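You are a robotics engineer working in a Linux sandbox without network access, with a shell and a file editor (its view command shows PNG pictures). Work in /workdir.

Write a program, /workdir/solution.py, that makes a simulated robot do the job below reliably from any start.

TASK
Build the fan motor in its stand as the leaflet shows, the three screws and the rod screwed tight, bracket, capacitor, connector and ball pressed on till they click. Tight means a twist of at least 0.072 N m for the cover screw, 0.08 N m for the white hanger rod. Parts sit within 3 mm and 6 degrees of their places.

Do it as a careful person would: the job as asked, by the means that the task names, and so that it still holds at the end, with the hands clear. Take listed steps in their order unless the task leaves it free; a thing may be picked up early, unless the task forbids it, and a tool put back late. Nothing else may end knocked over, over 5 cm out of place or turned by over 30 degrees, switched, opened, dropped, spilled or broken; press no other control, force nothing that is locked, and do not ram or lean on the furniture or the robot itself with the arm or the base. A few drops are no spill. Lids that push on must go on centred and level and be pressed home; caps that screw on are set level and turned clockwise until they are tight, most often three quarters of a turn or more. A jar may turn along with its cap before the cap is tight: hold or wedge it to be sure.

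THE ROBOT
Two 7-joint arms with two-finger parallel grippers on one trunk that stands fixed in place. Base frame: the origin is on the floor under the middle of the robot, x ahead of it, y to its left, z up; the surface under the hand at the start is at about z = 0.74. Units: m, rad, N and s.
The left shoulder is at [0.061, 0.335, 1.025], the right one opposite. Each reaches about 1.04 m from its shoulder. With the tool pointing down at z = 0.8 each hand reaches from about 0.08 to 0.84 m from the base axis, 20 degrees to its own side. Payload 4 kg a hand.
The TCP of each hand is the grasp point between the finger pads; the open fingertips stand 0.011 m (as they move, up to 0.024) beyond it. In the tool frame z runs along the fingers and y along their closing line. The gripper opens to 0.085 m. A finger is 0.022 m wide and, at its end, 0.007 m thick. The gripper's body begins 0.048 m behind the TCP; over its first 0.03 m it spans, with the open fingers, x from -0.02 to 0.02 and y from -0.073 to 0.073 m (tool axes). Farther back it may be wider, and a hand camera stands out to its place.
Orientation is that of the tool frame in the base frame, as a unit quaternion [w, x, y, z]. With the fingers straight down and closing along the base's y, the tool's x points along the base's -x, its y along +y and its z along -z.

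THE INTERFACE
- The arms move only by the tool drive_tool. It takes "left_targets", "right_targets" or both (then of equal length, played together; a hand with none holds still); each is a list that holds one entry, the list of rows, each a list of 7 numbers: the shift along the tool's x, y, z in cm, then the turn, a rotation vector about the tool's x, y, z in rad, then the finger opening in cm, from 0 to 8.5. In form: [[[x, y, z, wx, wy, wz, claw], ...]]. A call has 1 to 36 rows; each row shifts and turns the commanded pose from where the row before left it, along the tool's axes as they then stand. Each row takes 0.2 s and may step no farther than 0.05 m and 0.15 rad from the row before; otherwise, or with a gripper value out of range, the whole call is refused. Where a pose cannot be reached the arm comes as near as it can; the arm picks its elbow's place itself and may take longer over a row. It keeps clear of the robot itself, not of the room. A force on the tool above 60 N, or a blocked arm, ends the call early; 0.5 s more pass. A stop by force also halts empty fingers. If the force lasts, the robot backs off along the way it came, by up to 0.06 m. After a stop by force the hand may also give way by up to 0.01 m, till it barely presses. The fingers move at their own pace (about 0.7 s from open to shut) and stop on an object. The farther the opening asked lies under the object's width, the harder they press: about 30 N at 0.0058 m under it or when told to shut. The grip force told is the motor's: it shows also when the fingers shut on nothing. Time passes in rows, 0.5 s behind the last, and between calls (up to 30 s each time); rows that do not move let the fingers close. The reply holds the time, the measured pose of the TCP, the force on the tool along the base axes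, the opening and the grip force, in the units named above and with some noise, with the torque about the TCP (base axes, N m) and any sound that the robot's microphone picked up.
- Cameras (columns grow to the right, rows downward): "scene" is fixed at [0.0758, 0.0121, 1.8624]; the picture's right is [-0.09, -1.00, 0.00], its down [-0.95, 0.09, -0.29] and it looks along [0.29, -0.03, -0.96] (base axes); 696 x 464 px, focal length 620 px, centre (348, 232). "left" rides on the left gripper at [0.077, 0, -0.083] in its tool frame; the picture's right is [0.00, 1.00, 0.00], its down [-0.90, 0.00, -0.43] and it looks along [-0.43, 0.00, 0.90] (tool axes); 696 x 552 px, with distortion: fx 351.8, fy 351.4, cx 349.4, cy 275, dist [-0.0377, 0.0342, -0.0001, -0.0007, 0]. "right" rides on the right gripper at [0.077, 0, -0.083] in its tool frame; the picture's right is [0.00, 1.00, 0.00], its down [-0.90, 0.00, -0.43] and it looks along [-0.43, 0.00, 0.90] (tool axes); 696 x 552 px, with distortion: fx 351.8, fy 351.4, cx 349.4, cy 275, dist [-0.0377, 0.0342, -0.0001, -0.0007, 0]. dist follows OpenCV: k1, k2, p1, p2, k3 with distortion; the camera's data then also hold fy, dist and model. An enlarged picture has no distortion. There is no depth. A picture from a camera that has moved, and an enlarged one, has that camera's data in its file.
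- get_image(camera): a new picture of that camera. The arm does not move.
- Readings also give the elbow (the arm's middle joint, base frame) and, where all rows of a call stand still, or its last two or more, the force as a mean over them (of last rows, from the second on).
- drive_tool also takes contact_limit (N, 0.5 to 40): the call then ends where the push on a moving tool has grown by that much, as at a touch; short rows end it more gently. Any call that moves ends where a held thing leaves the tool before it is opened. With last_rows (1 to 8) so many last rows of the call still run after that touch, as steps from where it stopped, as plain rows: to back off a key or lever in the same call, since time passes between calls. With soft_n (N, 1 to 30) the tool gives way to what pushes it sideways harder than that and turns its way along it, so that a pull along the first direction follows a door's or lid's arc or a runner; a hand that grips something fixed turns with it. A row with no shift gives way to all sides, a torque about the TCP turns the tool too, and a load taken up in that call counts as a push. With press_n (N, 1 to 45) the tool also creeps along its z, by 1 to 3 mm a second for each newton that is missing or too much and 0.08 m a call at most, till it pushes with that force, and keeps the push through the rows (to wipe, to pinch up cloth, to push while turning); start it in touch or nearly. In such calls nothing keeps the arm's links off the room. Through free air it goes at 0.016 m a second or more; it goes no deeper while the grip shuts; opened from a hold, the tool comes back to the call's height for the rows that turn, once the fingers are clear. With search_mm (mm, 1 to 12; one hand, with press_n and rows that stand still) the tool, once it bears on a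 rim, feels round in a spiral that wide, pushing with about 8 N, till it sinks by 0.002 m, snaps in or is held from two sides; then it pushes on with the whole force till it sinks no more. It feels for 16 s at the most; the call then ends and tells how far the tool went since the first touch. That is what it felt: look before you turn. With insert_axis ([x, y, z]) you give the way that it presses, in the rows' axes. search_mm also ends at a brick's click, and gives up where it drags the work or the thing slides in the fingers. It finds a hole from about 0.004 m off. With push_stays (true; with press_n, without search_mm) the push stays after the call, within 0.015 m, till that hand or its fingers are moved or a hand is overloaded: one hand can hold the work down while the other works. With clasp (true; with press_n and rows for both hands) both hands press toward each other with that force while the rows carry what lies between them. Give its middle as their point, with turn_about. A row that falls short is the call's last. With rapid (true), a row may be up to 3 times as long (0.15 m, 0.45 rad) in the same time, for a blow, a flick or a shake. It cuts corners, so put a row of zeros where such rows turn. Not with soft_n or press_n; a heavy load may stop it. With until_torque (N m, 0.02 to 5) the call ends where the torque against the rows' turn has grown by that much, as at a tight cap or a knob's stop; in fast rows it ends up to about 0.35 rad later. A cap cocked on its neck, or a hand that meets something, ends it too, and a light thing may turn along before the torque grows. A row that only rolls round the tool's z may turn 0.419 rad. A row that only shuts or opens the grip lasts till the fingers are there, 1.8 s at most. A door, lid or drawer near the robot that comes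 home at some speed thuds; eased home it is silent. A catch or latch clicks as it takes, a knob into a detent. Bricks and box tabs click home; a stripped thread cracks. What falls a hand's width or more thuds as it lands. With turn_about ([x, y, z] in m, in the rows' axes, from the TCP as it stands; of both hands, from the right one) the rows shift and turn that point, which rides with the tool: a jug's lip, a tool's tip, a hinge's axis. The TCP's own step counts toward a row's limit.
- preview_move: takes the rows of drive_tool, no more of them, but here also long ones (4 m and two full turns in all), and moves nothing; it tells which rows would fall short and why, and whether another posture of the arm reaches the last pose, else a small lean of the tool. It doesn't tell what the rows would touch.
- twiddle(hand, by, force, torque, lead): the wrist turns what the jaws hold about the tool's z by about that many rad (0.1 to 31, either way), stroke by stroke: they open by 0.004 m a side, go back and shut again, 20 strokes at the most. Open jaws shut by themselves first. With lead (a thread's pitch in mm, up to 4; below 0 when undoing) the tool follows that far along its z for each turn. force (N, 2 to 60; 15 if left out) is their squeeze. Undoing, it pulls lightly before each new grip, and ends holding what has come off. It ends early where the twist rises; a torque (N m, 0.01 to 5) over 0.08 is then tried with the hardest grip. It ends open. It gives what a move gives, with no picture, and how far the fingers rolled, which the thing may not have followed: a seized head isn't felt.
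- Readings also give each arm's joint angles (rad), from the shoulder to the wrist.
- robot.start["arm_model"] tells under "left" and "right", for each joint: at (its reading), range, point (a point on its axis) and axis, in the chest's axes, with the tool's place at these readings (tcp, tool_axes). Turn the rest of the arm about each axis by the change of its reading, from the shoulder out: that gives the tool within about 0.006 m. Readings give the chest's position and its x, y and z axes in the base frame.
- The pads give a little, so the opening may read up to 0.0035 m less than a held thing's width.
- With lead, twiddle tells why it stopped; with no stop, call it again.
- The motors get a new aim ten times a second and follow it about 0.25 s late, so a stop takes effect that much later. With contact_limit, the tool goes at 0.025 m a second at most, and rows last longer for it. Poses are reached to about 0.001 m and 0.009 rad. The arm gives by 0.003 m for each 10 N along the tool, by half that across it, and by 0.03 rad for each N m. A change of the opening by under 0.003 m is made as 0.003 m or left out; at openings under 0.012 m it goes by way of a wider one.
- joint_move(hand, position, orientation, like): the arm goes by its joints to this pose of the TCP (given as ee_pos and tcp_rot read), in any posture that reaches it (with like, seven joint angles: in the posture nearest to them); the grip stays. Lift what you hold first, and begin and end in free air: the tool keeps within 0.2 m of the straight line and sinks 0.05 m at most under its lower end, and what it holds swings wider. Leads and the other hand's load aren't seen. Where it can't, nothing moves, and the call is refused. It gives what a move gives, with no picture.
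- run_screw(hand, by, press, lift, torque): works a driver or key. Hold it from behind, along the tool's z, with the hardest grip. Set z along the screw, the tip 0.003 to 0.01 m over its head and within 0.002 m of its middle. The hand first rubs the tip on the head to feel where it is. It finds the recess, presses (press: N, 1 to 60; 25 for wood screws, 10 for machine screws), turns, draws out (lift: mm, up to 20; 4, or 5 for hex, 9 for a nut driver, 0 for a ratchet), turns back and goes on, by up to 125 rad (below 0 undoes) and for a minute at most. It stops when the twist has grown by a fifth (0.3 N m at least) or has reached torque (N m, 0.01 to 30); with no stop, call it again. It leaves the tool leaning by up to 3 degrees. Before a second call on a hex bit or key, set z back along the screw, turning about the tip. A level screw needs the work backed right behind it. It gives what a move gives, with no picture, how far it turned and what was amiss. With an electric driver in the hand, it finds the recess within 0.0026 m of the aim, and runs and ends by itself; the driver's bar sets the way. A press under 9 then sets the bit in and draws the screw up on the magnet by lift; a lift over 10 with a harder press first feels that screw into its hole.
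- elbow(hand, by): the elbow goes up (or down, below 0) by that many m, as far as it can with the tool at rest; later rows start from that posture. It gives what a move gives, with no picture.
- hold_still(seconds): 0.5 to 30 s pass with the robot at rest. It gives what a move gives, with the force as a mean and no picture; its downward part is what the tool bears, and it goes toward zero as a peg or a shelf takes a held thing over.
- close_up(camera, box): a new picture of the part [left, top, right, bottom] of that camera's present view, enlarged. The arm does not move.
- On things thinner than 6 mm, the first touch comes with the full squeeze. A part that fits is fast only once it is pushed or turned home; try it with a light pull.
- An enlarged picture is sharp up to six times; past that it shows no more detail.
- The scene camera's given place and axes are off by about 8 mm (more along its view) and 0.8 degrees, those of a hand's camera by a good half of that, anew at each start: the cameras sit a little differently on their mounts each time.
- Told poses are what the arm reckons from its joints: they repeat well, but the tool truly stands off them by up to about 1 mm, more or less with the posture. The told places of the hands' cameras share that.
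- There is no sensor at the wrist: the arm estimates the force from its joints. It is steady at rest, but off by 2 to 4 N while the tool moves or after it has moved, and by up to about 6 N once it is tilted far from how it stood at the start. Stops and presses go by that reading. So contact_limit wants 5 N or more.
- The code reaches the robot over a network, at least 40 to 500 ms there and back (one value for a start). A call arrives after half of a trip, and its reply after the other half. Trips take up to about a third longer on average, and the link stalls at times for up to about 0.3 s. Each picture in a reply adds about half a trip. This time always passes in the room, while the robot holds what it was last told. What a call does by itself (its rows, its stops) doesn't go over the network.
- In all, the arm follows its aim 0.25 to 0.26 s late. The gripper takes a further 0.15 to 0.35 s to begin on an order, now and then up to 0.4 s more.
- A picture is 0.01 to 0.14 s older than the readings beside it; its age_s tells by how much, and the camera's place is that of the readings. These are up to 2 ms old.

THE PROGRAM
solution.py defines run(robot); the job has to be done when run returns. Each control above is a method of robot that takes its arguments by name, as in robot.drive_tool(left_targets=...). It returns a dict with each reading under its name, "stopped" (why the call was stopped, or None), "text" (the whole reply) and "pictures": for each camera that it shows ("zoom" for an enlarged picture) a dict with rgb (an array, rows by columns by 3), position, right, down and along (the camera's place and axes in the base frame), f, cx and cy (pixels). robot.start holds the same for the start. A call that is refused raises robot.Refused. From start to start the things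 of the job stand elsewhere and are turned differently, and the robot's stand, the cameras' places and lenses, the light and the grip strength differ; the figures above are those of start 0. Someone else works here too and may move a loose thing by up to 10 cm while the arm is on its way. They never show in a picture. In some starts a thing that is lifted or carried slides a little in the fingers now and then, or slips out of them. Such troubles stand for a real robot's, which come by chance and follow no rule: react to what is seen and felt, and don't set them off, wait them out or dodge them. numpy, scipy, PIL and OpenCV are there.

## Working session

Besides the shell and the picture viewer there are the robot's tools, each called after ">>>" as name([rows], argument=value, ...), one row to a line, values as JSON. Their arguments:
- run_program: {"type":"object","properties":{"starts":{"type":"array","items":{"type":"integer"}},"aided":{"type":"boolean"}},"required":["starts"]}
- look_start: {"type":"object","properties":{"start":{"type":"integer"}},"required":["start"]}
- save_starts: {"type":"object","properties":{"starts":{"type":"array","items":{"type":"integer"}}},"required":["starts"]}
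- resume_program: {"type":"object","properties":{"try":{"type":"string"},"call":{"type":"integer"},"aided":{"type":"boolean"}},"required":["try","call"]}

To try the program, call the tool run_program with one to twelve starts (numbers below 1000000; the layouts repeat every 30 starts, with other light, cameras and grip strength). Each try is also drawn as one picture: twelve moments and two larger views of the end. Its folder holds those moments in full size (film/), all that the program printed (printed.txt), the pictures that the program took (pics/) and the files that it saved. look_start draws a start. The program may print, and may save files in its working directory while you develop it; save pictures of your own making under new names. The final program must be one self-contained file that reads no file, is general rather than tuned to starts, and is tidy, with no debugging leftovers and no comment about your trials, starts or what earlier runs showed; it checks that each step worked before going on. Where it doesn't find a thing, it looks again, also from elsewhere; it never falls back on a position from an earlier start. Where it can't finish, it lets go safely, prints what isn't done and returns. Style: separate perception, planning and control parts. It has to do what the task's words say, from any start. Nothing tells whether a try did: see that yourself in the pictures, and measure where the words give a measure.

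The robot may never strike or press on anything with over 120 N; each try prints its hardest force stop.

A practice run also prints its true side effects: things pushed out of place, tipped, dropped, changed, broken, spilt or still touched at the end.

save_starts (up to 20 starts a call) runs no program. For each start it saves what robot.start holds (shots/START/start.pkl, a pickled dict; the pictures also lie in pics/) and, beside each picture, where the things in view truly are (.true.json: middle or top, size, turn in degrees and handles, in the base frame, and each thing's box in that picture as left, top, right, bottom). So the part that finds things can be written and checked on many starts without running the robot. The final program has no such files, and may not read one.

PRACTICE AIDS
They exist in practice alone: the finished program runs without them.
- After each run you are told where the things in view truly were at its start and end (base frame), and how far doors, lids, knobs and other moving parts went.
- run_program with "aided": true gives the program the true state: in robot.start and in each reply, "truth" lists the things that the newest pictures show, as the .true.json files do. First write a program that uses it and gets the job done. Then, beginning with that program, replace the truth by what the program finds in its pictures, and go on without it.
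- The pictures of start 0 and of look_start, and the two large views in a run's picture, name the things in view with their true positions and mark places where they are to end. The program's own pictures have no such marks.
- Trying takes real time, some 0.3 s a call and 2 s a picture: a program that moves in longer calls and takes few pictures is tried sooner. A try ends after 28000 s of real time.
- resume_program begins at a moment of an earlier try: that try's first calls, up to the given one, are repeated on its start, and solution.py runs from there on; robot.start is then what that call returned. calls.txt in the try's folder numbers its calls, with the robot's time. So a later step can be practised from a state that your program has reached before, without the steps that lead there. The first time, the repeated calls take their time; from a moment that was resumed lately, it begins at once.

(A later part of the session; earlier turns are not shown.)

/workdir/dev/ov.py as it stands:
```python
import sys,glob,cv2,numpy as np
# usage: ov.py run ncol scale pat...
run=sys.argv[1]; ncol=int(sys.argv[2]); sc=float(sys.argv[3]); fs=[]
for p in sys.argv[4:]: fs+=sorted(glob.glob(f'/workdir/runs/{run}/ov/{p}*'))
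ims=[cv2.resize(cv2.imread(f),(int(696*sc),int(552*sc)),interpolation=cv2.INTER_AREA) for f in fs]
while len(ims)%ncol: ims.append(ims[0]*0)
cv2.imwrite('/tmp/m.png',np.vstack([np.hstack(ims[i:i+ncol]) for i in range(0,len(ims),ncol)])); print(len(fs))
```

```bash
cd /workdir; sed -n 281,540p src/g_job.py
```

```text
        shape, carried, width = hand.load
        resting = Thing(shape, hand.carried.pose).footing.inv() @ hand.carried.pose
        places = self.scene.free_spots(shape, hand.pose.p)[:60:6]
        for choosy, place in itertools.product((True, False), places):
            tool = plan_setting(hand.arm, carried @ resting.inv(), width + 8 * MM, Pose(place),
                                self.scene.things, 0.03, 0, 0)[1]
            if tool and (not choosy or self.useful_grasp(self.hands, Thing(shape, tool @ carried), Level(place), step)):
                self.travel(hand, tool.shifted(Z * 0.03))
                self.sink(hand, tool.shifted(-Z * 12 * MM))
                self.scene.loose.append(hand.carried)
                return self.let_go(hand)
        raise Failure(f'there is no room to lay down the {shape.name}')

    def let_go(self, hand):
        thing, width = hand.carried, hand.load.width
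        hand.load = None
        hand.set_claw(width + 8 * MM)
        hand.move(above(hand.aim, thing), 15 * MM)

    # ---- Putting things in ----

    def setting(self, hand, step, carried, width, now=None):
        return plan_setting(hand.arm, carried, width + 8 * MM, seat_of(step, self.scene), self.scene.things,
                            rise_of(step), step.entry * MM, step.shape.turns, now)

    def put_in(self, hand, step):
        """Lowers the held part onto its seat; where it does not enter, looks again and tries beside.
        Gives how far above its seat it has stopped."""
        rise, depth, tool, may_slide, slid = rise_of(step), depth_of(step), None, step.shape is not SCREW, 0.0
        for offset in SEARCH:
            tool = self.aligned(hand, step, tool)
            if length(tool.shifted(Z * rise).p - hand.aim.p) > 2 * MM:
                self.travel(hand, tool.shifted(Z * rise), 2)
            view = hand.picture(hand.carried.pose.p, max(0.045, 1.15 * step.shape.size))
            self.regard(hand, view, may_slide)
            view.hands = [*view.hands, hand.carried]
            self.remeasure(step.mate, [view], np.array([*step.offset[:2], step.mouth]) * MM, 0.6 * step.shape.size + 6 * MM)
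            tool = self.aligned(hand, step, tool)
            hand.move(tool.shifted(offset + Z * (depth + 6 * MM)))
            self.sink(hand, tool.shifted(offset - Z * 8 * MM))
            if step.entry * MM < self.height_over_seat(hand, step) < depth - 3 * MM:
                hand.push(8, 1.5 * MM)
                self.check_load(hand)
            height = self.height_over_seat(hand, step)
            if height < max(step.entry * MM, depth - 20 * MM):
                return height
            if abs(slid + height - depth) < 7 * MM:
                may_slide, slid = False, slid + height - depth
                hand.load = hand.load._replace(pose=hand.pose.inv() @ hand.carried.pose.shifted(Z * (depth - height)))
            hand.move(hand.aim.shifted(Z * (rise - self.height_over_seat(hand, step))), rest=2)
        raise Failure(f'the {step.name} does not go in')

    def aligned(self, hand, step, now):
        tool = self.setting(hand, step, hand.load.pose, hand.load.width, now)[1]
        if not tool:
            raise Failure(f'the {step.name} cannot be put in as it is held')
        return tool

    def height_over_seat(self, hand, step):
        return hand.carried.pose.p[2] - seat_of(step, self.scene).p[2]

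    def remeasure(self, name, views, mouth=None, radius=0.0):
        """Fits a part of the motor anew, and last by its edges round the mouth that another part is to enter.
        The stator may lean a little till the cover is on."""
        thing = self.scene.built[name]
        for view in views:
            view.explain(self.scene.near(thing.middle, 0.1, but=thing))
        leeway = BUILT_IN[:3] + (0.02, 0.02, 0.02) if thing.shape is STATOR else BUILT_IN
        pose = fit(thing.shape, thing.pose, views, 1.5 * MM, leeway)
        if radius:
            pose = fit(thing.shape.detail(mouth, radius), pose, views, 0.8 * MM, (0.3 * MM, 0.3 * MM) + BUILT_IN[2:5] + (1e-4,))
        self.scene.built[name] = Thing(thing.shape, pose)

    def press(self, hand, forces):
        """Pushes down, harder and harder, till something snaps or slides."""
        start = hand.pose.p[2]
        for force in forces:
            if not self.link.snapped and start - hand.pose.p[2] < 5 * MM:
                hand.push(force)

    def gauge(self, step, then=None):
        """Feels with the fingertips how far a part stands above its seat; if asked, after doing something to it."""
        hand, tool, opening, rise = plan_push(self.by_nearness(), step, self.scene)
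        self.park(self.other(hand))
        hand.set_claw(opening)
        self.travel(hand, tool.shifted(Z * rise))
        height = self.sink(hand, tool.shifted(-Z * 6 * MM)) - 6 * MM
        if then and height > -3 * MM:
            then(hand)
            hand.move(hand.aim.shifted(Z * 3 * MM))
            height = self.sink(hand, tool.shifted(-Z * 6 * MM)) - 6 * MM
        hand.move(tool.shifted(Z * rise))
        return height

    def inspect(self, step):
        """Makes sure that a part is on its seat: by sight, and by touch where a doubt remains."""
        sure = self.scene.built[step.name].quality > 0
        views = self.look_twice(self.by_nearness()[0], self.scene.built[step.name])
        self.remeasure(step.name, views)
        seated = looks_seated(self.scene.built[step.name], views)
        if step.shape in PUSHES and not (sure and seated):
            seated = abs(self.gauge(step, lambda hand: hand.push(10, MM))) < 2.2 * MM
        if not seated:
            self.unbuild(step)

    def unbuild(self, step):
        """Takes note that a part is not on its seat after all."""
        self.lost.append(self.scene.built.pop(step.name))
        raise Failure(f'the {step.name} is not on its seat')

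    def snap_home(self, step):
        if not self.link.snapped:
            self.gauge(step, lambda hand: self.press(hand, (22, 32, 42)))
        if not self.link.snapped:
            self.unbuild(step)

    # ---- Screwing ----

    def tighten_screw(self, step):
        """Turns a screw till the pads slip round its head, which takes more twist than is asked for."""
        screw, height = self.scene.built[step.name].pose, self.gauge(step)
        if not -3 * MM < height < step.entry * MM:
            self.unbuild(step)
        hand, offset, first, middle, last = plan_screw_strokes(self.by_nearness(), screw, self.scene.motor)
        self.park(self.other(hand))
        hand.set_claw(16 * MM)
        look = functools.partial(self.look, hand, screw.p + Z * 0.02, 0.03, 0.16, 8, middle)
        for turns in [max(height + MM, 0) / SCREW_PITCH + 0.2] + [0.9] * 5:
            self.wind_screw(hand, functools.partial(screw_tool, screw, offset), first, last, turns)
            before = look()
            before.explain([self.scene.built[step.mate]])
            screw = screw_head(screw, before)
            held = self.nip_screw(hand, functools.partial(screw_tool, screw, 0.6 * offset), middle)
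            if held and likeness(screw, before, look()) > 0.9 and self.gauge(step) < 1.2 * MM:
                return
            hand.set_claw(16 * MM)
        raise Failure(f'{step.name} does not come tight')

    def wind_screw(self, hand, tool_at, first, last, turns):
        """Runs a screw down in long strokes, till the turns are made or the head slips from the pads."""
        forth = [tool_at(bearing, 0.3 * MM) for bearing in np.linspace(first, last, 11)]
        back = [tool_at(bearing, 3 * MM) for bearing in np.linspace(last, first, 9)]
        self.travel(hand, tool_at(first, 0.02))
        self.sink(hand, back[-1])
        for stroke in range(int(turns * 2 * np.pi / (first - last)) + 1):
            if hand.play([*back[:9 * (stroke > 0)], forth[0], 0.0, *forth[1:], 16 * MM], rapid=True):
                hand.set_claw(16 * MM)
                break
            hand.raise_elbow()
        hand.move(hand.aim.shifted(Z * 0.015))

    def nip_screw(self, hand, tool_at, middle):
        """An eighth of a turn with a deep grip. Tells whether the pads kept hold of the head."""
        stroke = [tool_at(middle + angle, -0.5 * MM) for angle in np.linspace(0.4, -0.4, 9)]
        self.travel(hand, stroke[0].shifted(Z * 0.015))
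        self.sink(hand, stroke[0])
        hand.play([0.0, *stroke[1:]])
        held = hand.opening > 7.8 * MM
        hand.set_claw(16 * MM)
        hand.move(hand.aim.shifted(Z * 0.015))
        return held

    def tighten_rod(self, step):
        rod, bracket = (self.scene.built[name].pose for name in (step.name, 'bracket'))
        tight = False
        for _ in range(4):
            height = self.gauge(step)
            if not -3 * MM < height < step.entry * MM:
                self.unbuild(step)
            if tight and height < 1.5 * MM:
                return
            turner, turning, holder, holding = plan_rod_turning(self.hands, rod, upright(bracket.p, self.scene.motor.yaw),
                                                                self.scene.things)
            self.park(turner)
            holder.set_claw(56 * MM)
            self.travel(holder, holding @ Pose(-Z * 0.05))
            holder.feel(holding, 10)
            holder.set_claw(0)
            tight = self.turn_rod(turner, turning, height)
            self.park(turner)
            holder.set_claw(56 * MM)
            holder.move(holding @ Pose(-Z * 0.05))
        raise Failure('the rod does not come tight')

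    def turn_rod(self, hand, turning, height):
        """Runs the rod nearly down in long strokes, and then turns it till the twist rises. Tells whether it did."""
        rolls = [turning @ upright((0, 0, 0), roll) for roll in np.linspace(-2.5, 2.5, 13)]
        advance = ROD_PITCH * 5 / (2 * np.pi)
        hand.set_claw(32 * MM)
        self.travel(hand, rolls[0].shifted(Z * 0.05))
        self.sink(hand, rolls[0])
        strokes = int((height - 0.6 * MM) / advance)
        for stroke in range(strokes):
            forth = [pose.shifted(-Z * advance * (stroke + k / 12)) for k, pose in enumerate(rolls)]
            back = [pose.shifted(-Z * advance * (stroke + 1)) for pose in rolls[::-1]]
            if hand.play([0.0, *forth[1:], 32 * MM, *back[1:7 if stroke == strokes - 1 else 13]], rapid=True):
                break
        tight = any(hand.twiddle(6.0, 0.15, ROD_PITCH) for _ in range(3))
        hand.set_claw(32 * MM)
        hand.move(hand.aim.shifted(Z * 0.06))
        return tight

    # ---- The steps ----

    def place(self, step):
        hand = self.fetch(step)
        self.link.snapped = False
        height = self.put_in(hand, step)
        if step.finish == 'snap':
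            self.press(hand, (20, 30))
        self.scene.built[step.name] = Thing(step.shape, seat_of(step, self.scene), float(height < step.entry * MM))
        self.let_go(hand)

    def recover(self, step):
        """Gets both hands free after something has failed, and finds what has been lost."""
        for hand in self.hands:
            if hand.load and not hand.holds(hand.load.width):
                self.lost.append(hand.carried)
                hand.load = None
            if not hand.load and hand.opening > hand.claw + 2 * MM:
                hand.set_claw(hand.opening + 8 * MM)
        for hand in self.hands:
            if hand.load:
                self.lay_down(hand, step)
        while self.lost:
            thing = self.lost.pop()
            self.search(thing.shape, thing.middle)

    def work(self, step):
        finish = {'snap': self.snap_home, 'tighten screw': self.tighten_screw, 'tighten rod': self.tighten_rod}
        for _ in range(10):
            try:
                self.recover(step)
                if step.name not in self.scene.built:
                    self.place(step)
                if step.finish:
                    finish[step.finish](step)
                if step.shape is not SCREW:
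                    self.inspect(step)
                return
            except Failure as failure:
                print(f'{step.name}: {failure}')
        raise Failure(f'the {step.name} is not in')


def run(robot):
    job = Job(robot)
    job.set_up()
    for step in job.steps:
        job.work(step)
    for hand in job.hands:
        job.park(hand)
```

```bash
cd /workdir; W=170 dev/lg 029_start1 0 400 "moved" | head -70; echo; ls runs/029_start1 runs/029_start1/ov | head -60
```

```text
 20 59 sank left left 8.10 at (477.3 155.9 776.6)
 22 62 calibrated left (0.7 -1.7 2.1) (-6.5 -4.3 -3.5) motor (567.5 157.3 782.1) yaw 0.6 bias (0.0 0.0 0.0) miss 0.22 n 3 white [109.6 100. 88.6]
 40 106 sank right left 11.60 at (477.1 155.4 776.2)
 42 109 calibrated right (1.0 2.3 -1.1) (1.1 7.2 -11.2) motor (567.5 157.3 782.1) yaw 0.6 bias (-0.5 0.7 0.4) miss 0.30 n 3 white [107.8 100. 87.6]
 64 142 recognised 18 of 18 screwdriver 0.58 495,-108; upper cover 0.88 607,367; stator 0.72 651,532; bell 0.83 661,-28; rotor ring 0.98 502,533; rod 0.64 678,-132; screw
 64 142 ===== lower bearing cpu 86
 70 152 grasp work left in footing (0.0 0.0 25.4) lean 0 tilt 0 roll 3 open 49.00
 74 160 hover (0.4 0.1 0.0) edge 0.94
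 75 164 sank left left 0.00 at (437.9 313.5 774.5)
 77 169 picked opening 34.80 in hand (-0.3 0.0 25.3) grip 36.10
 81 175 regard bearing shift (0.4 0.0 0.0) turn 0 edge 0.67 free (-2.3 2.6) -2.5 0.68 truth d(-0.6 1.2 1.0) t0 y-109.0
 81 175 remeasured lower cover (0.2 -0.1 0.0) yaw 0.6 edges [0.04]
 84 182 sank left left 13.00 at (567.9 157.4 788.9)
 84 182 over seat 5.00
 84 182 over seat 5.00
 93 195 inspect lower bearing miss (-0.6 -0.3 0.0) [0.88, 0.88] free (0 0 0.5) tilt 1.3 [0.89, 0.92] truth d(-0.9 -0.1 1.1) t0 y-109.0
 93 195 ===== rotor ring cpu 88
 99 206 grasp work left in footing (19.3 -53.1 25.5) lean 0 tilt 0 roll 2 open 25.00
 103 213 hover (-0.6 0.3 0) edge 0.91
 104 216 sank left left 0.00 at (522.0 479.7 774.2)
 106 220 picked opening 11.90 in hand (0.1 -56.5 25.1) grip 36.40
 110 227 regard rotor ring shift (-1.7 0.0 2.2) turn -1.9 edge 0.64 free (0.8 -1.0) 1.5 0.62 truth d(-1.1 2.2 -1.4) t0 y-129.0
 110 227 remeasured lower cover (-0.6 0.2 0.0) yaw 0.6 edges [0.68]
 113 232 sank left left 12.00 at (549.5 103.5 806.4)
 113 232 over seat 4.30
 113 232 over seat 4.30
 122 246 PRINT rotor ring: the rotor ring is not on its seat
 128 262 recognised 0 of 1 
 150 299 recognised 0 of 1 
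 199 380 recognised 0 of 1 
 202 388 recognised 0 of 1 
 206 400 !! elbow ['elbow']
 227 434 recognised 0 of 1 
 276 517 recognised 0 of 1 
 276 517 PRINT rotor ring: no rotor ring is to be found
 279 525 recognised 0 of 1 
 303 568 recognised 0 of 1 
 352 651 recognised 0 of 1 
 352 651 PRINT rotor ring: no rotor ring is to be found
 355 658 recognised 0 of 1 
 379 701 recognised 0 of 1 
 383 712 !! elbow ['elbow']

runs/029_start1:
calls.txt
film
film.png
log.txt
ov
pics
printed.txt
rec.pkl
solution.py
state_0064.pkl
state_0093.pkl

runs/029_start1/ov:
0070_001_examine.jpg
0070_002_examine.jpg
0074_003_hover.jpg
0081_004_regard.jpg
0081_005_mate_lower_cover.jpg
0093_006_mate_lower_bearing.jpg
0093_007_mate_lower_bearing.jpg
0099_008_examine.jpg
0099_009_examine.jpg
0103_010_hover.jpg
0110_011_regard.jpg
0110_012_mate_lower_cover.jpg
0122_013_mate_rotor_ring.jpg
0122_014_mate_rotor_ring.jpg
0128_015_survey.jpg
0150_016_survey.jpg
0150_017_survey.jpg
0150_018_survey.jpg
0150_019_survey.jpg
0150_020_survey.jpg
0150_021_survey.jpg
0150_022_survey.jpg
0150_023_survey.jpg
0199_024_survey.jpg
0199_025_survey.jpg
0199_026_survey.jpg
0199_027_survey.jpg
0199_028_survey.jpg
0199_029_survey.jpg
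0199_030_survey.jpg
0199_031_survey.jpg
0202_032_survey.jpg
0227_033_survey.jpg
0227_034_survey.jpg
0227_035_survey.jpg
0227_036_survey.jpg
0227_037_survey.jpg
0227_038_survey.jpg
0227_039_survey.jpg
0227_040_survey.jpg
0276_041_survey.jpg
0276_042_survey.jpg
0276_043_survey.jpg
0276_044_survey.jpg
0276_045_survey.jpg
0276_046_survey.jpg
```

```bash
cd /workdir; grep -h "slip twist\|grip " runs/029_start*/log.txt | awk '{print}' | grep -i "twist" | head -30; for s in 1 4 5 10 11 17; do echo $s; grep "picked" runs/029_start$s/log.txt | head -3; done
```

```text
 364   748   slip twist [-0.2, -0.11, -0.04] 8.80 grip 34.80
 349   650   slip twist [0.21, -0.01, 0.08] 9.00 grip 34.90
1
  77   169 picked opening 34.80 in hand (-0.3 0.0 25.3) grip 36.10
 106   220 picked opening 11.90 in hand (0.1 -56.5 25.1) grip 36.40
4
  76   161 picked opening 34.80 in hand (0.4 0.0 25.3) grip 34.60
 105   208 picked opening 12.00 in hand (0.0 56.5 25.8) grip 34.70
 134   258 picked opening 14.40 in hand (-0.4 0.0 85.8) grip 35.30
5
  75   143 picked opening 34.90 in hand (-0.3 0.0 25.0) grip 34.90
 104   185 picked opening 12.20 in hand (-0.2 56.5 25.2) grip 34.70
 145   249 picked opening 12.20 in hand (-0.5 56.5 25.4) grip 34.70
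10
  76   223 picked opening 34.60 in hand (-0.0 0.0 25.9) grip 34.50
 101   269 picked opening 35.00 in hand (-0.4 0.0 25.7) grip 34.80
 126   316 picked opening 35.00 in hand (0.3 0.0 26.0) grip 34.40
11
  73   177 picked opening 34.80 in hand (-0.6 0.0 25.5) grip 32.20
 102   231 picked opening 12.00 in hand (-0.2 -56.5 25.5) grip 31.80
 131   290 picked opening 14.40 in hand (0.2 0.0 86.9) grip 31.80
17
  80   230 picked opening 34.80 in hand (-0.3 0.0 26.3) grip 36.10
 109   283 picked opening 11.90 in hand (0.1 56.5 25.1) grip 35.80
 138   342 picked opening 14.50 in hand (0.3 -0.0 86.3) grip 36.00
```

```bash
cd /workdir; python3 dev/ov.py 029_start1 3 0.7 0103 0110 0122; cat runs/029_start1/printed.txt | tail -30
```

```text
5
rotor ring: the rotor ring is not on its seat
rotor ring: no rotor ring is to be found
rotor ring: no rotor ring is to be found
rotor ring: no rotor ring is to be found
rotor ring: no rotor ring is to be found
rotor ring: no rotor ring is to be found
rotor ring: no rotor ring is to be found
rotor ring: no rotor ring is to be found
rotor ring: no rotor ring is to be found
rotor ring: no rotor ring is to be found
Traceback (most recent call last):
  File "solution.py", line 2146, in run
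    try: _run(SPY)
         ~~~~^^^^^
  File "solution.py", line 1989, in run
    job.work(step)
    ~~~~~~~~^^^^^^
  File "solution.py", line 2132, in work
    return _work(job, step)
  File "solution.py", line 1982, in work
    raise Failure(f'the {step.name} is not in')
<run_path>.Failure: the rotor ring is not in
```

View /tmp/m.png

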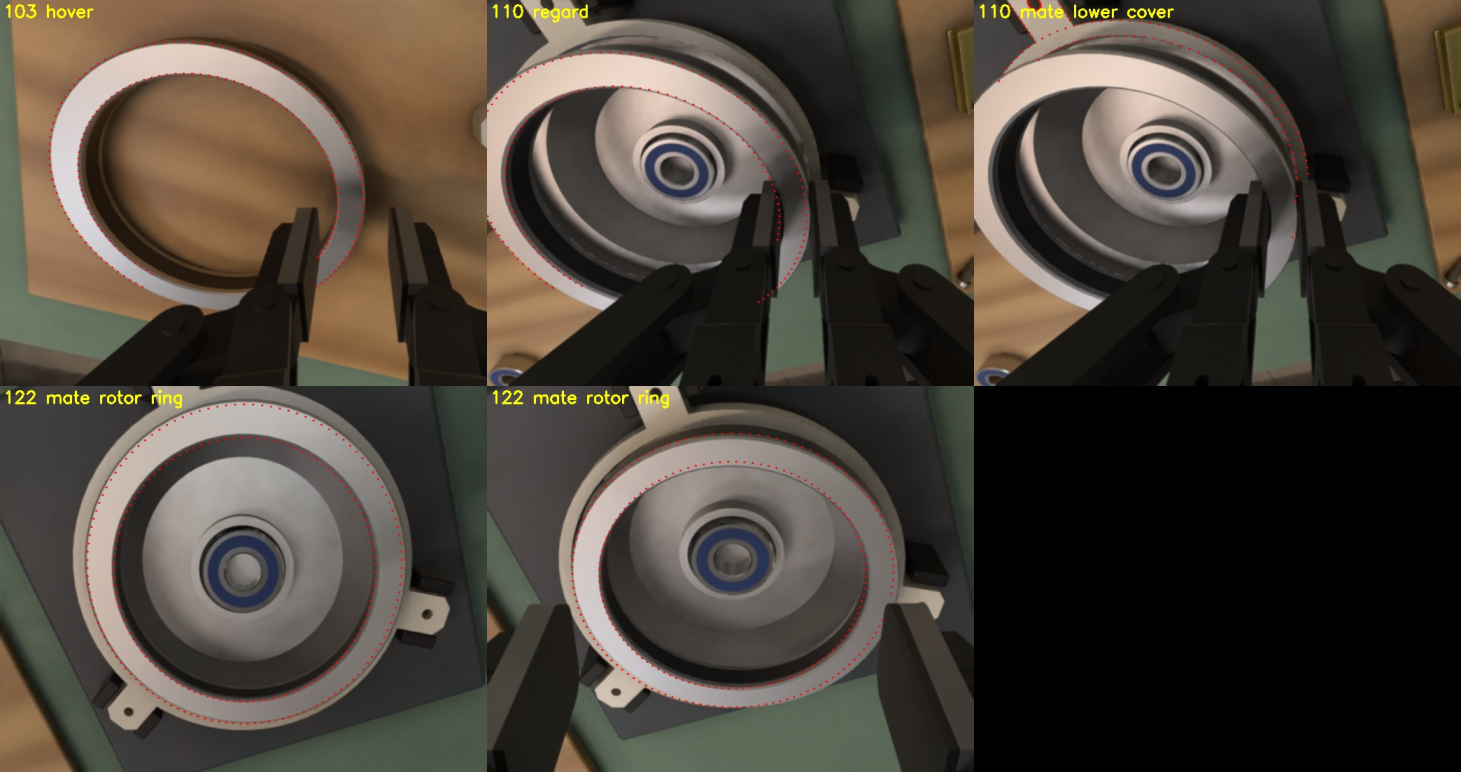

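```bash
cd /workdir; W=165 dev/lg 029_start4 64 700 " moved left\| moved right\|hover\|grasp" | cut -c1-165 | head -170
```

```text
 69 146 examined left bearing q 0.88 (288.4 163.6 753.9) yaw 0.0 moved (-0.3 0.3 0) truth d(0.4 0.6 0.9) t0 y-90.0
 74 157 sank left left 0.00 at (288.2 163.9 773.6)
 76 161 picked opening 34.80 in hand (0.4 0.0 25.3) grip 34.60
 80 167 regard bearing shift (-0.4 0 0.0) turn 0 edge 0.75 free (-2.8 3.3) -2.5 0.72 truth d(-0.6 0.6 0.8) t0 y-89.0
 80 167 remeasured lower cover (-0.1 -0.1 0.0) yaw 0.7 edges [0.03]
 83 172 sank left left 12.90 at (418.3 7.8 788.1)
 83 172 over seat 4.90
 83 172 over seat 4.90
 92 184 inspect lower bearing miss (0.4 0 0.0) [0.94, 0.93] free (-0.1 -0.1 0.5) tilt 1.0 [0.93, 0.96] truth d(0.7 0.8 0.4) t0 y-89.0
 92 184 ===== rotor ring cpu 87
 98 194 examined left rotor ring q 0.89 (353.3 383.3 755.4) yaw 0.0 moved (0.3 -0.7 0.0) truth d(0.3 0.3 0.4) t0 y-90.0
 103 204 sank left left 0.00 at (333.9 436.3 773.9)
 105 208 picked opening 12.00 in hand (0.0 56.5 25.8) grip 34.70
 109 214 regard rotor ring shift (0.8 0 0.0) turn -3.0 edge 0.58 free (0.2 1.4) 2.1 0.65 truth d(-0.4 -0.7 0.2) t1 y-148.0
 109 214 remeasured lower cover (0.7 -0.6 0) yaw 0.8 edges [0.78]
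 112 220 sank left left 13.60 at (453.5 52.1 805.7)
 112 220 over seat 5.50
 112 220 over seat 5.50
 121 233 inspect rotor ring miss (-0.6 0.7 0.0) [0.93, 0.87] free (0.0 -0.1 0.1) tilt 0.3 [0.94, 0.88] truth d(0.5 -0.1 0.4) t0 y-148.0
 121 233 ===== stator cpu 88
 127 243 examined left stator q 0.69 (617.6 417.4 792.4) yaw -0.1 moved (0.2 -1.7 0.0) truth d(0.6 0.4 0.4) t0 y-180.0
 132 255 sank left left 0.00 at (618.2 416.9 825.8)
 134 258 picked opening 14.40 in hand (-0.4 0.0 85.8) grip 35.30
 138 265 regard stator shift (-0.5 0 0.0) turn 0.5 edge 0.60 free (-0.2 0.9) -0.8 0.56 truth d(-0.1 0.8 0.4) t0 y122.0
 138 265 remeasured lower bearing (0.0 0.0 0.0) yaw 0.7 edges [0.0]
 141 271 sank left left 7.60 at (419.6 7.2 845.8)
 141 271 over seat -0.40
 141 271 over seat -0.40
 150 284 inspect stator miss (-0.2 0.2 0) [0.65, 0.87] free (0.4 0.3 2.8) tilt 1.2 [0.73, 0.83] truth d(0.5 0.1 0.4) t0 y122.0
 150 284 ===== spacer cpu 90
 156 294 examined left spacer q 0.82 (288.2 298.3 753.4) yaw 0 moved (1.3 0.2 0) truth d(0.2 0.3 0.4) t0 y-90.0
 161 304 sank left left 0.00 at (291.4 297.1 775.3)
 163 308 picked opening 20.40 in hand (1.3 0.0 27.2) grip 35.00
 167 314 regard spacer shift (0.4 0 0) turn 0 edge 0.69 free (0.4 -0.8) -1.2 0.70 truth d(0.4 0.0 0.3) t0 y-106.0
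 167 314 remeasured stator (0.5 1.5 0.0) tilt 0.5 yaw 0.7 edges [0.53]
 170 323 sank left left 8.00 at (421.5 6.8 820.5)
 170 323 over seat 0.00
 170 323 over seat 0.00
 179 336 inspect spacer miss (-0.5 0.4 0) [0.78, 0.79] free (0.3 -0.1 -0.4) tilt 3.5 [0.81, 0.74] truth d(0.8 0.0 0.4) t0 y-106.0
 179 336 ===== upper bearing cpu 91
 186 346 examined left bearing q 0.88 (288.1 233.7 753.9) yaw 0.0 moved (0.4 0.5 0) truth d(0.1 0.7 0.9) t0 y-90.0
 191 356 sank left left 0.00 at (291.3 232.2 774.1)
 193 359 picked opening 34.80 in hand (0.9 0.0 26.1) grip 34.40
 197 366 regard bearing shift (-0.5 0 0) turn 0 edge 0.89 free (-0.7 0.8) -1.4 0.88 truth d(0.1 0.2 0.5) t1 y-109.0
 197 366 remeasured stator (-0.3 0 0.0) tilt 1.7 yaw 0.8 edges [0.48]
 200 371 sank left left 67.70 at (423.4 3.1 888.9)
 200 371 over seat 59.70
 200 371 over seat 59.70
 200 371 over seat 61.00
 202 372 regard bearing shift (1.3 0 -0.3) turn -8.8 edge 0.95 free (-1.4 1.6) -1.1 0.93 truth d(1.3 -0.8 1.6) t9 y-109.0
 202 372 remeasured stator (-0.6 0.6 0.0) tilt 2.8 yaw 0.8 edges [0.49]
 205 378 sank left left 69.10 at (421.0 5.1 889.2)
 205 378 over seat 61.10
 205 378 over seat 61.10
 205 378 over seat 61.00
 207 379 regard bearing shift (-0.3 0 0) turn -2.9 edge 0.72 free (-3.4 4.0) -2.8 0.72 truth d(0.3 0 1.2) t3 y-108.0
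 207 379 remeasured stator (-0.4 0.4 0.0) tilt 3.0 yaw 0.8 edges [0.63]
 210 384 sank left left 68.90 at (421.4 6.1 889.1)
 210 384 over seat 60.90
 210 384 over seat 60.90
 210 384 over seat 61.00
 212 386 regard bearing shift (-0.3 0 0) turn -2.7 edge 0.80 free (-2.5 2.9) -2.3 0.77 truth d(0.2 0.2 1.4) t3 y-107.0
 212 386 remeasured stator (-0.3 0.1 0.0) tilt 3.5 yaw 0.8 edges [0.62]
 215 391 sank left left 69.10 at (419.4 5.5 889.2)
 215 391 over seat 61.10
 215 391 over seat 61.10
 215 391 over seat 61.00
 217 392 regard bearing shift (-0.5 0 0) turn 0 edge 0.52 free (-2.9 3.4) -6.2 0.63 truth d(-0.1 0.4 1.0) t3 y-107.0
 217 392 remeasured stator (-0.5 0.6 0.1) tilt 4.6 yaw 0.8 edges [0.6]
 220 398 sank left left 68.70 at (421.6 5.1 889.0)
 220 398 over seat 60.70
 220 398 over seat 60.70
 220 398 over seat 61.00
 222 399 regard bearing shift (0 0 -0.2) turn -8.1 edge 0.86 free (0.4 -0.4) 0.5 0.86 truth d(0.1 0.6 1.2) t7 y-107.0
 222 399 remeasured stator (0.2 -0.7 -0.1) tilt 3.6 yaw 0.8 edges [0.58]
 225 405 sank left left 68.80 at (419.4 7.0 888.2)
 225 405 over seat 60.80
 225 405 over seat 60.80
 225 405 over seat 61.00
 227 406 regard bearing shift (0.8 0 0.0) turn 0 edge 0.70 free (2.1 -2.7) 0.1 0.69 truth d(0.6 0.3 1.2) t2 y-107.0
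 227 406 remeasured stator (1.0 -1.5 -0.1) tilt 1.0 yaw 0.8 edges [0.7]
 230 415 sank left left 9.00 at (417.5 10.7 827.9)
 230 415 over seat 1.00
 230 415 over seat 1.00
 239 427 inspect upper bearing miss (-0.8 0.9 0.0) [0.38, 0.92] free (0.3 0.4 -0.4) tilt 2.1 [0.52, 0.9] truth d(-0.1 -0.2 0.9) t0 y-102.0
 239 427 ===== upper cover cpu 93
 245 436 examined left upper cover q 0.81 (458.2 218.5 766.7) tilt 0.1 yaw 0.7 moved (0.1 0.7 0) truth d(-8.8 0.5 0.7) t0 y-90.0
 250 446 sank left left 0.00 at (458.1 218.1 795.3)
 252 450 picked opening 45.60 in hand (-0.2 0.0 47.1) grip 34.20
 256 457 regard upper cover shift (0.1 0 0) turn -0.5 edge 0.82 free (0.3 -0.6) 0.3 0.86 truth d(-8.9 0.0 -0.5) t0 y-90.0
 256 457 remeasured lower cover (-0.1 0.9 0.0) yaw 0.9 edges [0.75]
 259 466 sank left left 8.00 at (419.3 7.8 828.5)
 259 466 over seat 0.00
 259 466 over seat 0.00
 267 478 inspect upper cover miss (0 -0.6 0.0) [0.7, 0.89] free (1.0 0.7 1.2) tilt 0.1 [0.91, 0.63] truth d(-10.1 -0.5 0.7) t0 y-91.0
 267 478 ===== screw 1 cpu 94
 275 494 examined right screw q 0.64 (288.1 -217.5 758.4) yaw 0.0 moved (-0.6 -0.2 0) truth d(0.1 0.5 0.4) t0 y-90.0
 284 512 examined left screw q 0.71 (288.2 -217.2 758.4) yaw 0.0 moved (0.1 0.3 0.0) truth d(0.2 0.8 0.4) t0 y-90.0
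 289 521 sank left left 0.00 at (288.8 -217.8 784.9)
 291 525 picked opening 8.80 in hand (-0.7 0.0 36.4) grip 34.80
 295 531 regard screw shift (0.1 0 0.0) turn -0.2 edge 0.60 free (-1.1 1.4) 1.0 0.62 truth d(-0.2 0.7 0.4) t1 y-30.0
 295 531 remeasured upper cover (0.4 0.1 0) yaw -0.1 edges [0.46]
 298 537 sank left left 12.00 at (497.7 7.6 817.1)
 298 537 over seat 4.00
 298 537 over seat 4.00
 305 549 sank left left 10.10 at (497.8 7.2 824.6)
 306 550 gauged 4.10
 312 562 sank left left 0.00 at (497.2 13.5 818.6)
 314 569 !! elbow ['elbow']
 316 580 !! elbow ['elbow']
 318 590 !! elbow ['elbow']
 320 600 !! elbow ['elbow']
 322 610 !! elbow ['elbow']
 324 620 !! elbow ['elbow']
 326 631 !! elbow ['elbow']
 328 642 !! elbow ['elbow']
 330 652 !! elbow ['elbow']
 332 663 !! elbow ['elbow']
 334 674 !! elbow ['elbow']
 336 684 !! elbow ['elbow']
 338 694 !! elbow ['elbow']
 340 704 !! elbow ['elbow']
 341 705 wound 6.58 first 90 last -90 
 348 719 sank left left 0.00 at (500.6 11.0 816.0)
 351 725 nipped True 
 364 748 slip twist [-0.2, -0.11, 04] 8.80 grip 34.80
 368 753 likeness 0.96
 374 764 sank left left 5.40 at (497.9 7.1 819.9)
 375 765 gauged -0.60
 375 765 ===== screw 2 cpu 96
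 383 781 examined right screw q 0.71 (288.5 -182.3 758.4) yaw 0.0 moved (0.8 0.9 0.0) truth d(0.5 0.7 0.4) t0 y-90.0
 388 790 sank right left 0.00 at (288.6 -182.4 784.7)
 390 794 picked opening 8.80 in hand (-0.1 0 36.5) grip 35.10
 394 800 regard screw shift (-0.1 0.0 0.0) turn 0.6 edge 0.59 free (-1.1 1.9) 2.2 0.67 truth d(0.3 0.9 -0.1) t0 y-10.0
 394 800 remeasured upper cover (-0.6 1.4 0) yaw -1.1 edges [0.44]
 397 806 sank right left 11.70 at (379.9 76.8 816.9)
 397 806 over seat 3.70
 397 806 over seat 3.70
 404 820 sank right left 9.40 at (380.7 77.0 823.9)
 405 821 gauged 3.40
 411 834 sank right left 0.00 at (375.2 74.5 818.9)
 413 841 !! elbow ['elbow']
 415 851 !! elbow ['elbow']
 417 860 !! elbow ['elbow']
 419 870 !! elbow ['elbow']
 421 879 !! elbow ['elbow']
 423 889 !! elbow ['elbow']
 425 898 !! elbow ['elbow']
 427 908 !! elbow ['elbow']
 429 918 !! elbow ['elbow']
 431 927 !! elbow ['elbow']
 433 938 !! elbow ['elbow']
 435 948 !! elbow ['elbow']
 436 949 wound 5.70 first 208 last 28 
 443 962 sank right left 0.00 at (376.4 79.1 816.2)
 446 968 nipped True 
 450 973 likeness 0.99
 456 986 sank right left 5.30 at (381.0 77.3 819.8)
 457 987 gauged -0.70
 457 987 ===== screw 3 cpu 98
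 468 1004 recognised 0 of 1 
 487 1035 recognised 1 of 1 screw 0.65 360,-461;
 487 1035 PRINT screw 3: the screw was not where it had been seen
 498 1052 recognised 1 of 1 screw 0.38 304,-248;
 498 1052 PRINT screw 3: the screw was not where it had been seen
 504 1062 examined right screw q 0.31 (303.7 -247.4 751.7) tilt 81.0 yaw -117.5 moved (-0.5 0.7 0.0) truth d(-0.3 -0.4 0.7) t81 y123.0
 515 1083 examined left screw q 0.40 (304.1 -247.2 751.7) tilt 81.0 yaw -114.4 moved (0.4 0.3 0) truth d(0.1 -0.2 0.7) t81 y123.0
 521 1094 sank left left 0.00 at (300.9 -254.3 774.8)
 523 1098 picked opening 8.80 in hand (-17.9 0.0 25.0) grip 34.30
 528 1109 sank left left 11.40 at (314.6 172.5 774.5)
```

```bash
cd /workdir; W=165 dev/lg 029_start4 528 900 " moved left\| moved right\|hover\|elbow" | cut -c1-165 | head -80
```

```text
 528 1109 sank left left 11.40 at (314.6 172.5 774.5)
 537 1120 examined left screw q 0.41 (308.8 178.9 751.7) tilt 81.0 yaw -35.0 moved (0.3 1.1 0.6) truth d(0.8 0.9 0.7) t81 y-158.0
 537 1120 grasp pass left in footing (-13.0 0.0 24.6) lean 0 tilt 0 roll -4 open 19.00
 543 1131 sank left left 0.00 at (297.9 186.8 772.0)
 545 1134 picked opening 4.00 in hand (3.3 0.0 22.9) grip 30.00
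 549 1143 regard screw shift (-0.5 0 0.0) turn 0.3 edge 0.49 free (-1.6 2.4) -1.7 0.50 truth d(0.3 1.1 -1.0) t44 y101.0
 556 1156 spotted (0.1 0.7 0.3) [ 0.1 -1.7 -1.7] [0.57, 0.62]
 557 1158 !! drive_tool ['stopped in row 2 (left hand): the held thing left the tool; the commanded pose is now the measured one']
 562 1166 PRINT screw 3: the right hand missed the screw
 569 1182 recognised 1 of 1 screw 0.53 473,137;
 576 1192 examined left screw q 0.31 (471.8 137.2 751.7) tilt 81.0 yaw 167.8 moved (-1.7 -0.1 0.0) truth d(-1.2 1.2 0.7) t81 y106.0
 576 1192 grasp pass left in footing (-13.0 0 24.6) lean 0 tilt 0 roll 13 open 19.00
 582 1202 sank left left 0.00 at (484.3 134.4 772.0)
 584 1206 picked opening 4.00 in hand (-3.6 0.0 22.9) grip 30.40
 588 1213 regard screw shift (-0.5 0 0) turn -0.6 edge 0.27 free (0.6 -0.7) -1.6 0.28 truth d(-0.8 -2.2 -0.4) t45 y-100.0
 595 1226 spotted (0.8 3.0 0.2) [ 0.4 -1.9 -1.9] [0.56, 0.6]
 604 1245 passed; in hand (-0.2 0.0 36.3) opening 8.80
 608 1253 regard screw shift (-0.1 0 0) turn -0.9 edge 0.56 free (1.2 -1.7) -1.5 0.58 truth d(0.6 -0.3 -0.6) t2 y-46.0
 608 1253 remeasured upper cover (-1.1 -1.2 0.0) yaw -0.2 edges [0.25]
 611 1259 sank right left 11.70 at (378.7 -59.4 816.7)
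 611 1259 over seat 3.70
 611 1259 over seat 3.70
 618 1270 sank right left 9.90 at (378.2 -59.4 824.4)
 619 1271 gauged 3.90
 624 1282 sank right left 0.00 at (384.7 -63.3 818.5)
 647 1394 !! drive_tool ['stopped in row 18 (right hand): the held thing left the tool; the commanded pose is now the measured one']
 649 1397 wound 6.32 first 149 last -31 
 655 1406 sank right left 0.00 at (378.2 -63.6 816.1)
 658 1412 nipped True 
 661 1416 likeness 0.98
 666 1425 sank right left 5.30 at (378.3 -59.5 819.8)
 667 1426 gauged -0.70
 667 1426 ===== collar cpu 105
 674 1437 examined right collar q 0.88 (288.5 -282.6 757.4) yaw 0.0 moved (-0.1 0.0 0) truth d(0.5 0.4 0.4) t0 y-90.0
 674 1437 grasp work right in footing (3.3 0.9 28.6) lean 10 tilt 10 roll 3 open 35.50
 679 1447 sank right left 0.00 at (291.6 -281.9 777.4)
 681 1450 picked opening 20.80 in hand (1.9 0.0 29.2) grip 34.70
 685 1457 regard collar shift (1.0 0 -3.7) turn 0.5 edge 0.45 free (1.3 -1.6) 0.6 0.43 truth d(1.4 1.0 0.6) t0 y-72.0
 685 1457 remeasured stator (0 -0.4 0) tilt 0.4 yaw 0.8 edges [0.65]
 685 1457 PRINT collar: the collar cannot be put in as it is held
 690 1469 sank right left 13.00 at (429.9 180.1 775.0)
 702 1494 examined left collar q 0.80 (428.0 176.6 757.4) yaw 40.1 moved (-0.8 -2.0 -1.0) truth d(0 0.6 0.4) t0 y-52.0
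 702 1494 grasp work left in footing (0.0 0.0 28.9) lean 0 tilt 0 roll 3 open 35.50
 707 1503 sank left left 0.00 at (428.1 177.3 776.8)
 709 1507 picked opening 20.80 in hand (0.1 0.0 28.7) grip 34.20
 713 1513 regard collar shift (-0.2 0 0) turn 0.0 edge 0.54 free (0.6 -0.5) 1.5 0.55 truth d(-0.1 0.4 0.6) t0 y-73.0
 713 1513 remeasured stator (-0.9 -0.5 0.0) tilt 0.5 yaw 0.8 edges [0.69]
 716 1520 sank left left 11.80 at (417.5 7.3 846.9)
 716 1520 over seat 3.80
 717 1524 pushed 8 1.50 (418.3 6.4 847.1)
 717 1524 over seat 4.00
 732 1548 sank left left 9.50 at (418.3 6.9 859.9)
 733 1552 pushed 10 1.00 (418.2 6.6 859.3)
 736 1556 sank left left 9.10 at (418.1 6.7 859.5)
 737 1557 gauged 3.10
 737 1557 PRINT collar: the collar is not on its seat
 742 1570 recognised 0 of 1 
 761 1602 recognised 1 of 1 collar 0.23 385,-297;
 773 1620 recognised 0 of 1 
 792 1652 recognised 1 of 1 collar 0.23 653,-266;
 792 1652 PRINT collar: the collar was not where it had been seen
 803 1670 recognised 1 of 1 collar 0.26 686,-280;
 803 1670 PRINT collar: the collar was not where it had been seen
 812 1682 recognised 1 of 1 collar 0.26 713,-256;
 812 1682 PRINT collar: the collar was not where it had been seen
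 821 1694 recognised 1 of 1 collar 0.28 748,-258;
 821 1694 PRINT collar: the collar was not where it had been seen
 830 1707 recognised 1 of 1 collar 0.36 631,-156;
 830 1707 PRINT collar: the collar was not where it had been seen
 840 1728 recognised 0 of 1 
 859 1759 recognised 0 of 1 
```

```bash
cd /workdir; W=175 dev/lg 029_start5 92 200 "hover\|elbow" | cut -c1-175 | head -60; grep -n "=====" runs/029_start5/log.txt
```

```text
 97 172 examined left rotor ring q 0.83 (454.4 432.4 755.3) yaw 0.0 moved (0.0 -1.5 0) truth d(1.4 -0.6 0.3) t0 y-90.0
 97 172 grasp work left in footing (-19.3 53.1 25.5) lean 0 tilt 0 roll -2 open 25.00
 102 182 sank left left 0.00 at (435.3 484.9 772.9)
 104 185 picked opening 12.20 in hand (-0.2 56.5 25.2) grip 34.70
 105 186 !! drive_tool ['stopped in row 1 (left hand): the held thing left the tool; the commanded pose is now the measured one']
 105 186 PRINT rotor ring: the left hand was stopped: stopped in row 1 (left hand): the held thing left the tool; the commanded pose is now the measured one
 106 187 !! drive_tool ['stopped in row 1 (left hand): the held thing left the tool; the commanded pose is now the measured one']
 106 187 PRINT rotor ring: the left hand was stopped: stopped in row 1 (left hand): the held thing left the tool; the commanded pose is now the measured one
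 109 193 recognised 0 of 1 
 131 227 recognised 1 of 1 rotor ring 0.98 450,447;
 138 237 examined left rotor ring q 0.84 (450.9 446.0 755.3) yaw 0 moved (0.5 -1.3 0) truth d(1.9 -1.0 0.3) t0 y-88.0
 138 237 grasp work left in footing (-19.3 53.1 25.5) lean 0 tilt 0 roll -4 open 25.00
 143 246 sank left left 0.00 at (432.3 499.4 773.5)
 145 249 picked opening 12.20 in hand (-0.5 56.5 25.4) grip 34.70
 149 255 regard rotor ring shift (3.0 0 0.6) turn -1.5 edge 0.76 free (0.1 0.1) 0.1 0.76 truth d(2.2 -1.9 0.1) t0 y-125.0
 149 255 remeasured lower cover (0.8 -0.2 0.0) yaw 0.9 edges [0.65]
 152 260 sank left left 13.10 at (536.2 110.9 805.4)
 152 260 over seat 5.00
 152 260 over seat 5.00
 161 272 inspect rotor ring miss (-0.7 0.2 0) [0.93, 0.84] free (-0.4 0.2 -0.4) tilt 0.9 [0.91, 0.83] truth d(1.2 -0.7 0.3) t0 y-125.0
 161 272 ===== stator cpu 91
 167 282 examined left stator q 0.42 (739.5 397.2 792.3) yaw -0.1 moved (-0.6 -1.3 0.0) truth d(1.5 0.2 0.3) t0 y-175.0
 167 282 grasp work left in footing (0.0 0.0 86.1) lean 0 tilt 0 roll 69 open 28.80
 172 293 sank left left 0.00 at (739.2 397.0 826.2)
 174 296 picked opening 14.40 in hand (0.2 0.0 86.2) grip 34.50
 178 304 regard stator shift (0.7 0 0.0) turn 0.2 edge 0.65 free (0.0 0.2) -0.2 0.65 truth d(0.6 -1.1 0.4) t0 y86.0
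 178 304 remeasured lower bearing (0.0 0.0 0.0) yaw 0.9 edges [0.0]
 181 310 sank left left 7.30 at (518.7 57.4 845.8)
 181 310 over seat -0.70
 181 310 over seat -0.70
 190 322 inspect stator miss (0.1 0.5 0.0) [0.88, 0.79] free (-0.4 0.4 1.6) tilt 1.4 [0.84, 0.75] truth d(1.0 -1.2 0.3) t0 y86.0
 190 322 ===== spacer cpu 93
 196 330 examined left spacer q 0.73 (389.2 347.8 753.3) yaw 0 moved (1.9 0.5 0) truth d(1.2 -0.2 0.3) t0 y-90.0
 196 330 grasp work left in footing (0 0.0 25.7) lean 0 tilt 0 roll -3 open 35.50
7:  62   122 ===== lower bearing cpu 88
19:  91   164 ===== rotor ring cpu 89
42: 161   272 ===== stator cpu 91
54: 190   322 ===== spacer cpu 93
66: 219   366 ===== upper bearing cpu 94
78: 249   411 ===== upper cover cpu 95
90: 277   456 ===== screw 1 cpu 96
111: 360   667 ===== screw 2 cpu 98
137: 436   864 ===== screw 3 cpu 99
187: 588  1187 ===== collar cpu 102
199: 620  1238 ===== bracket cpu 104
215: 652  1290 ===== capacitor cpu 106
248: 740  1444 ===== connector cpu 114
```

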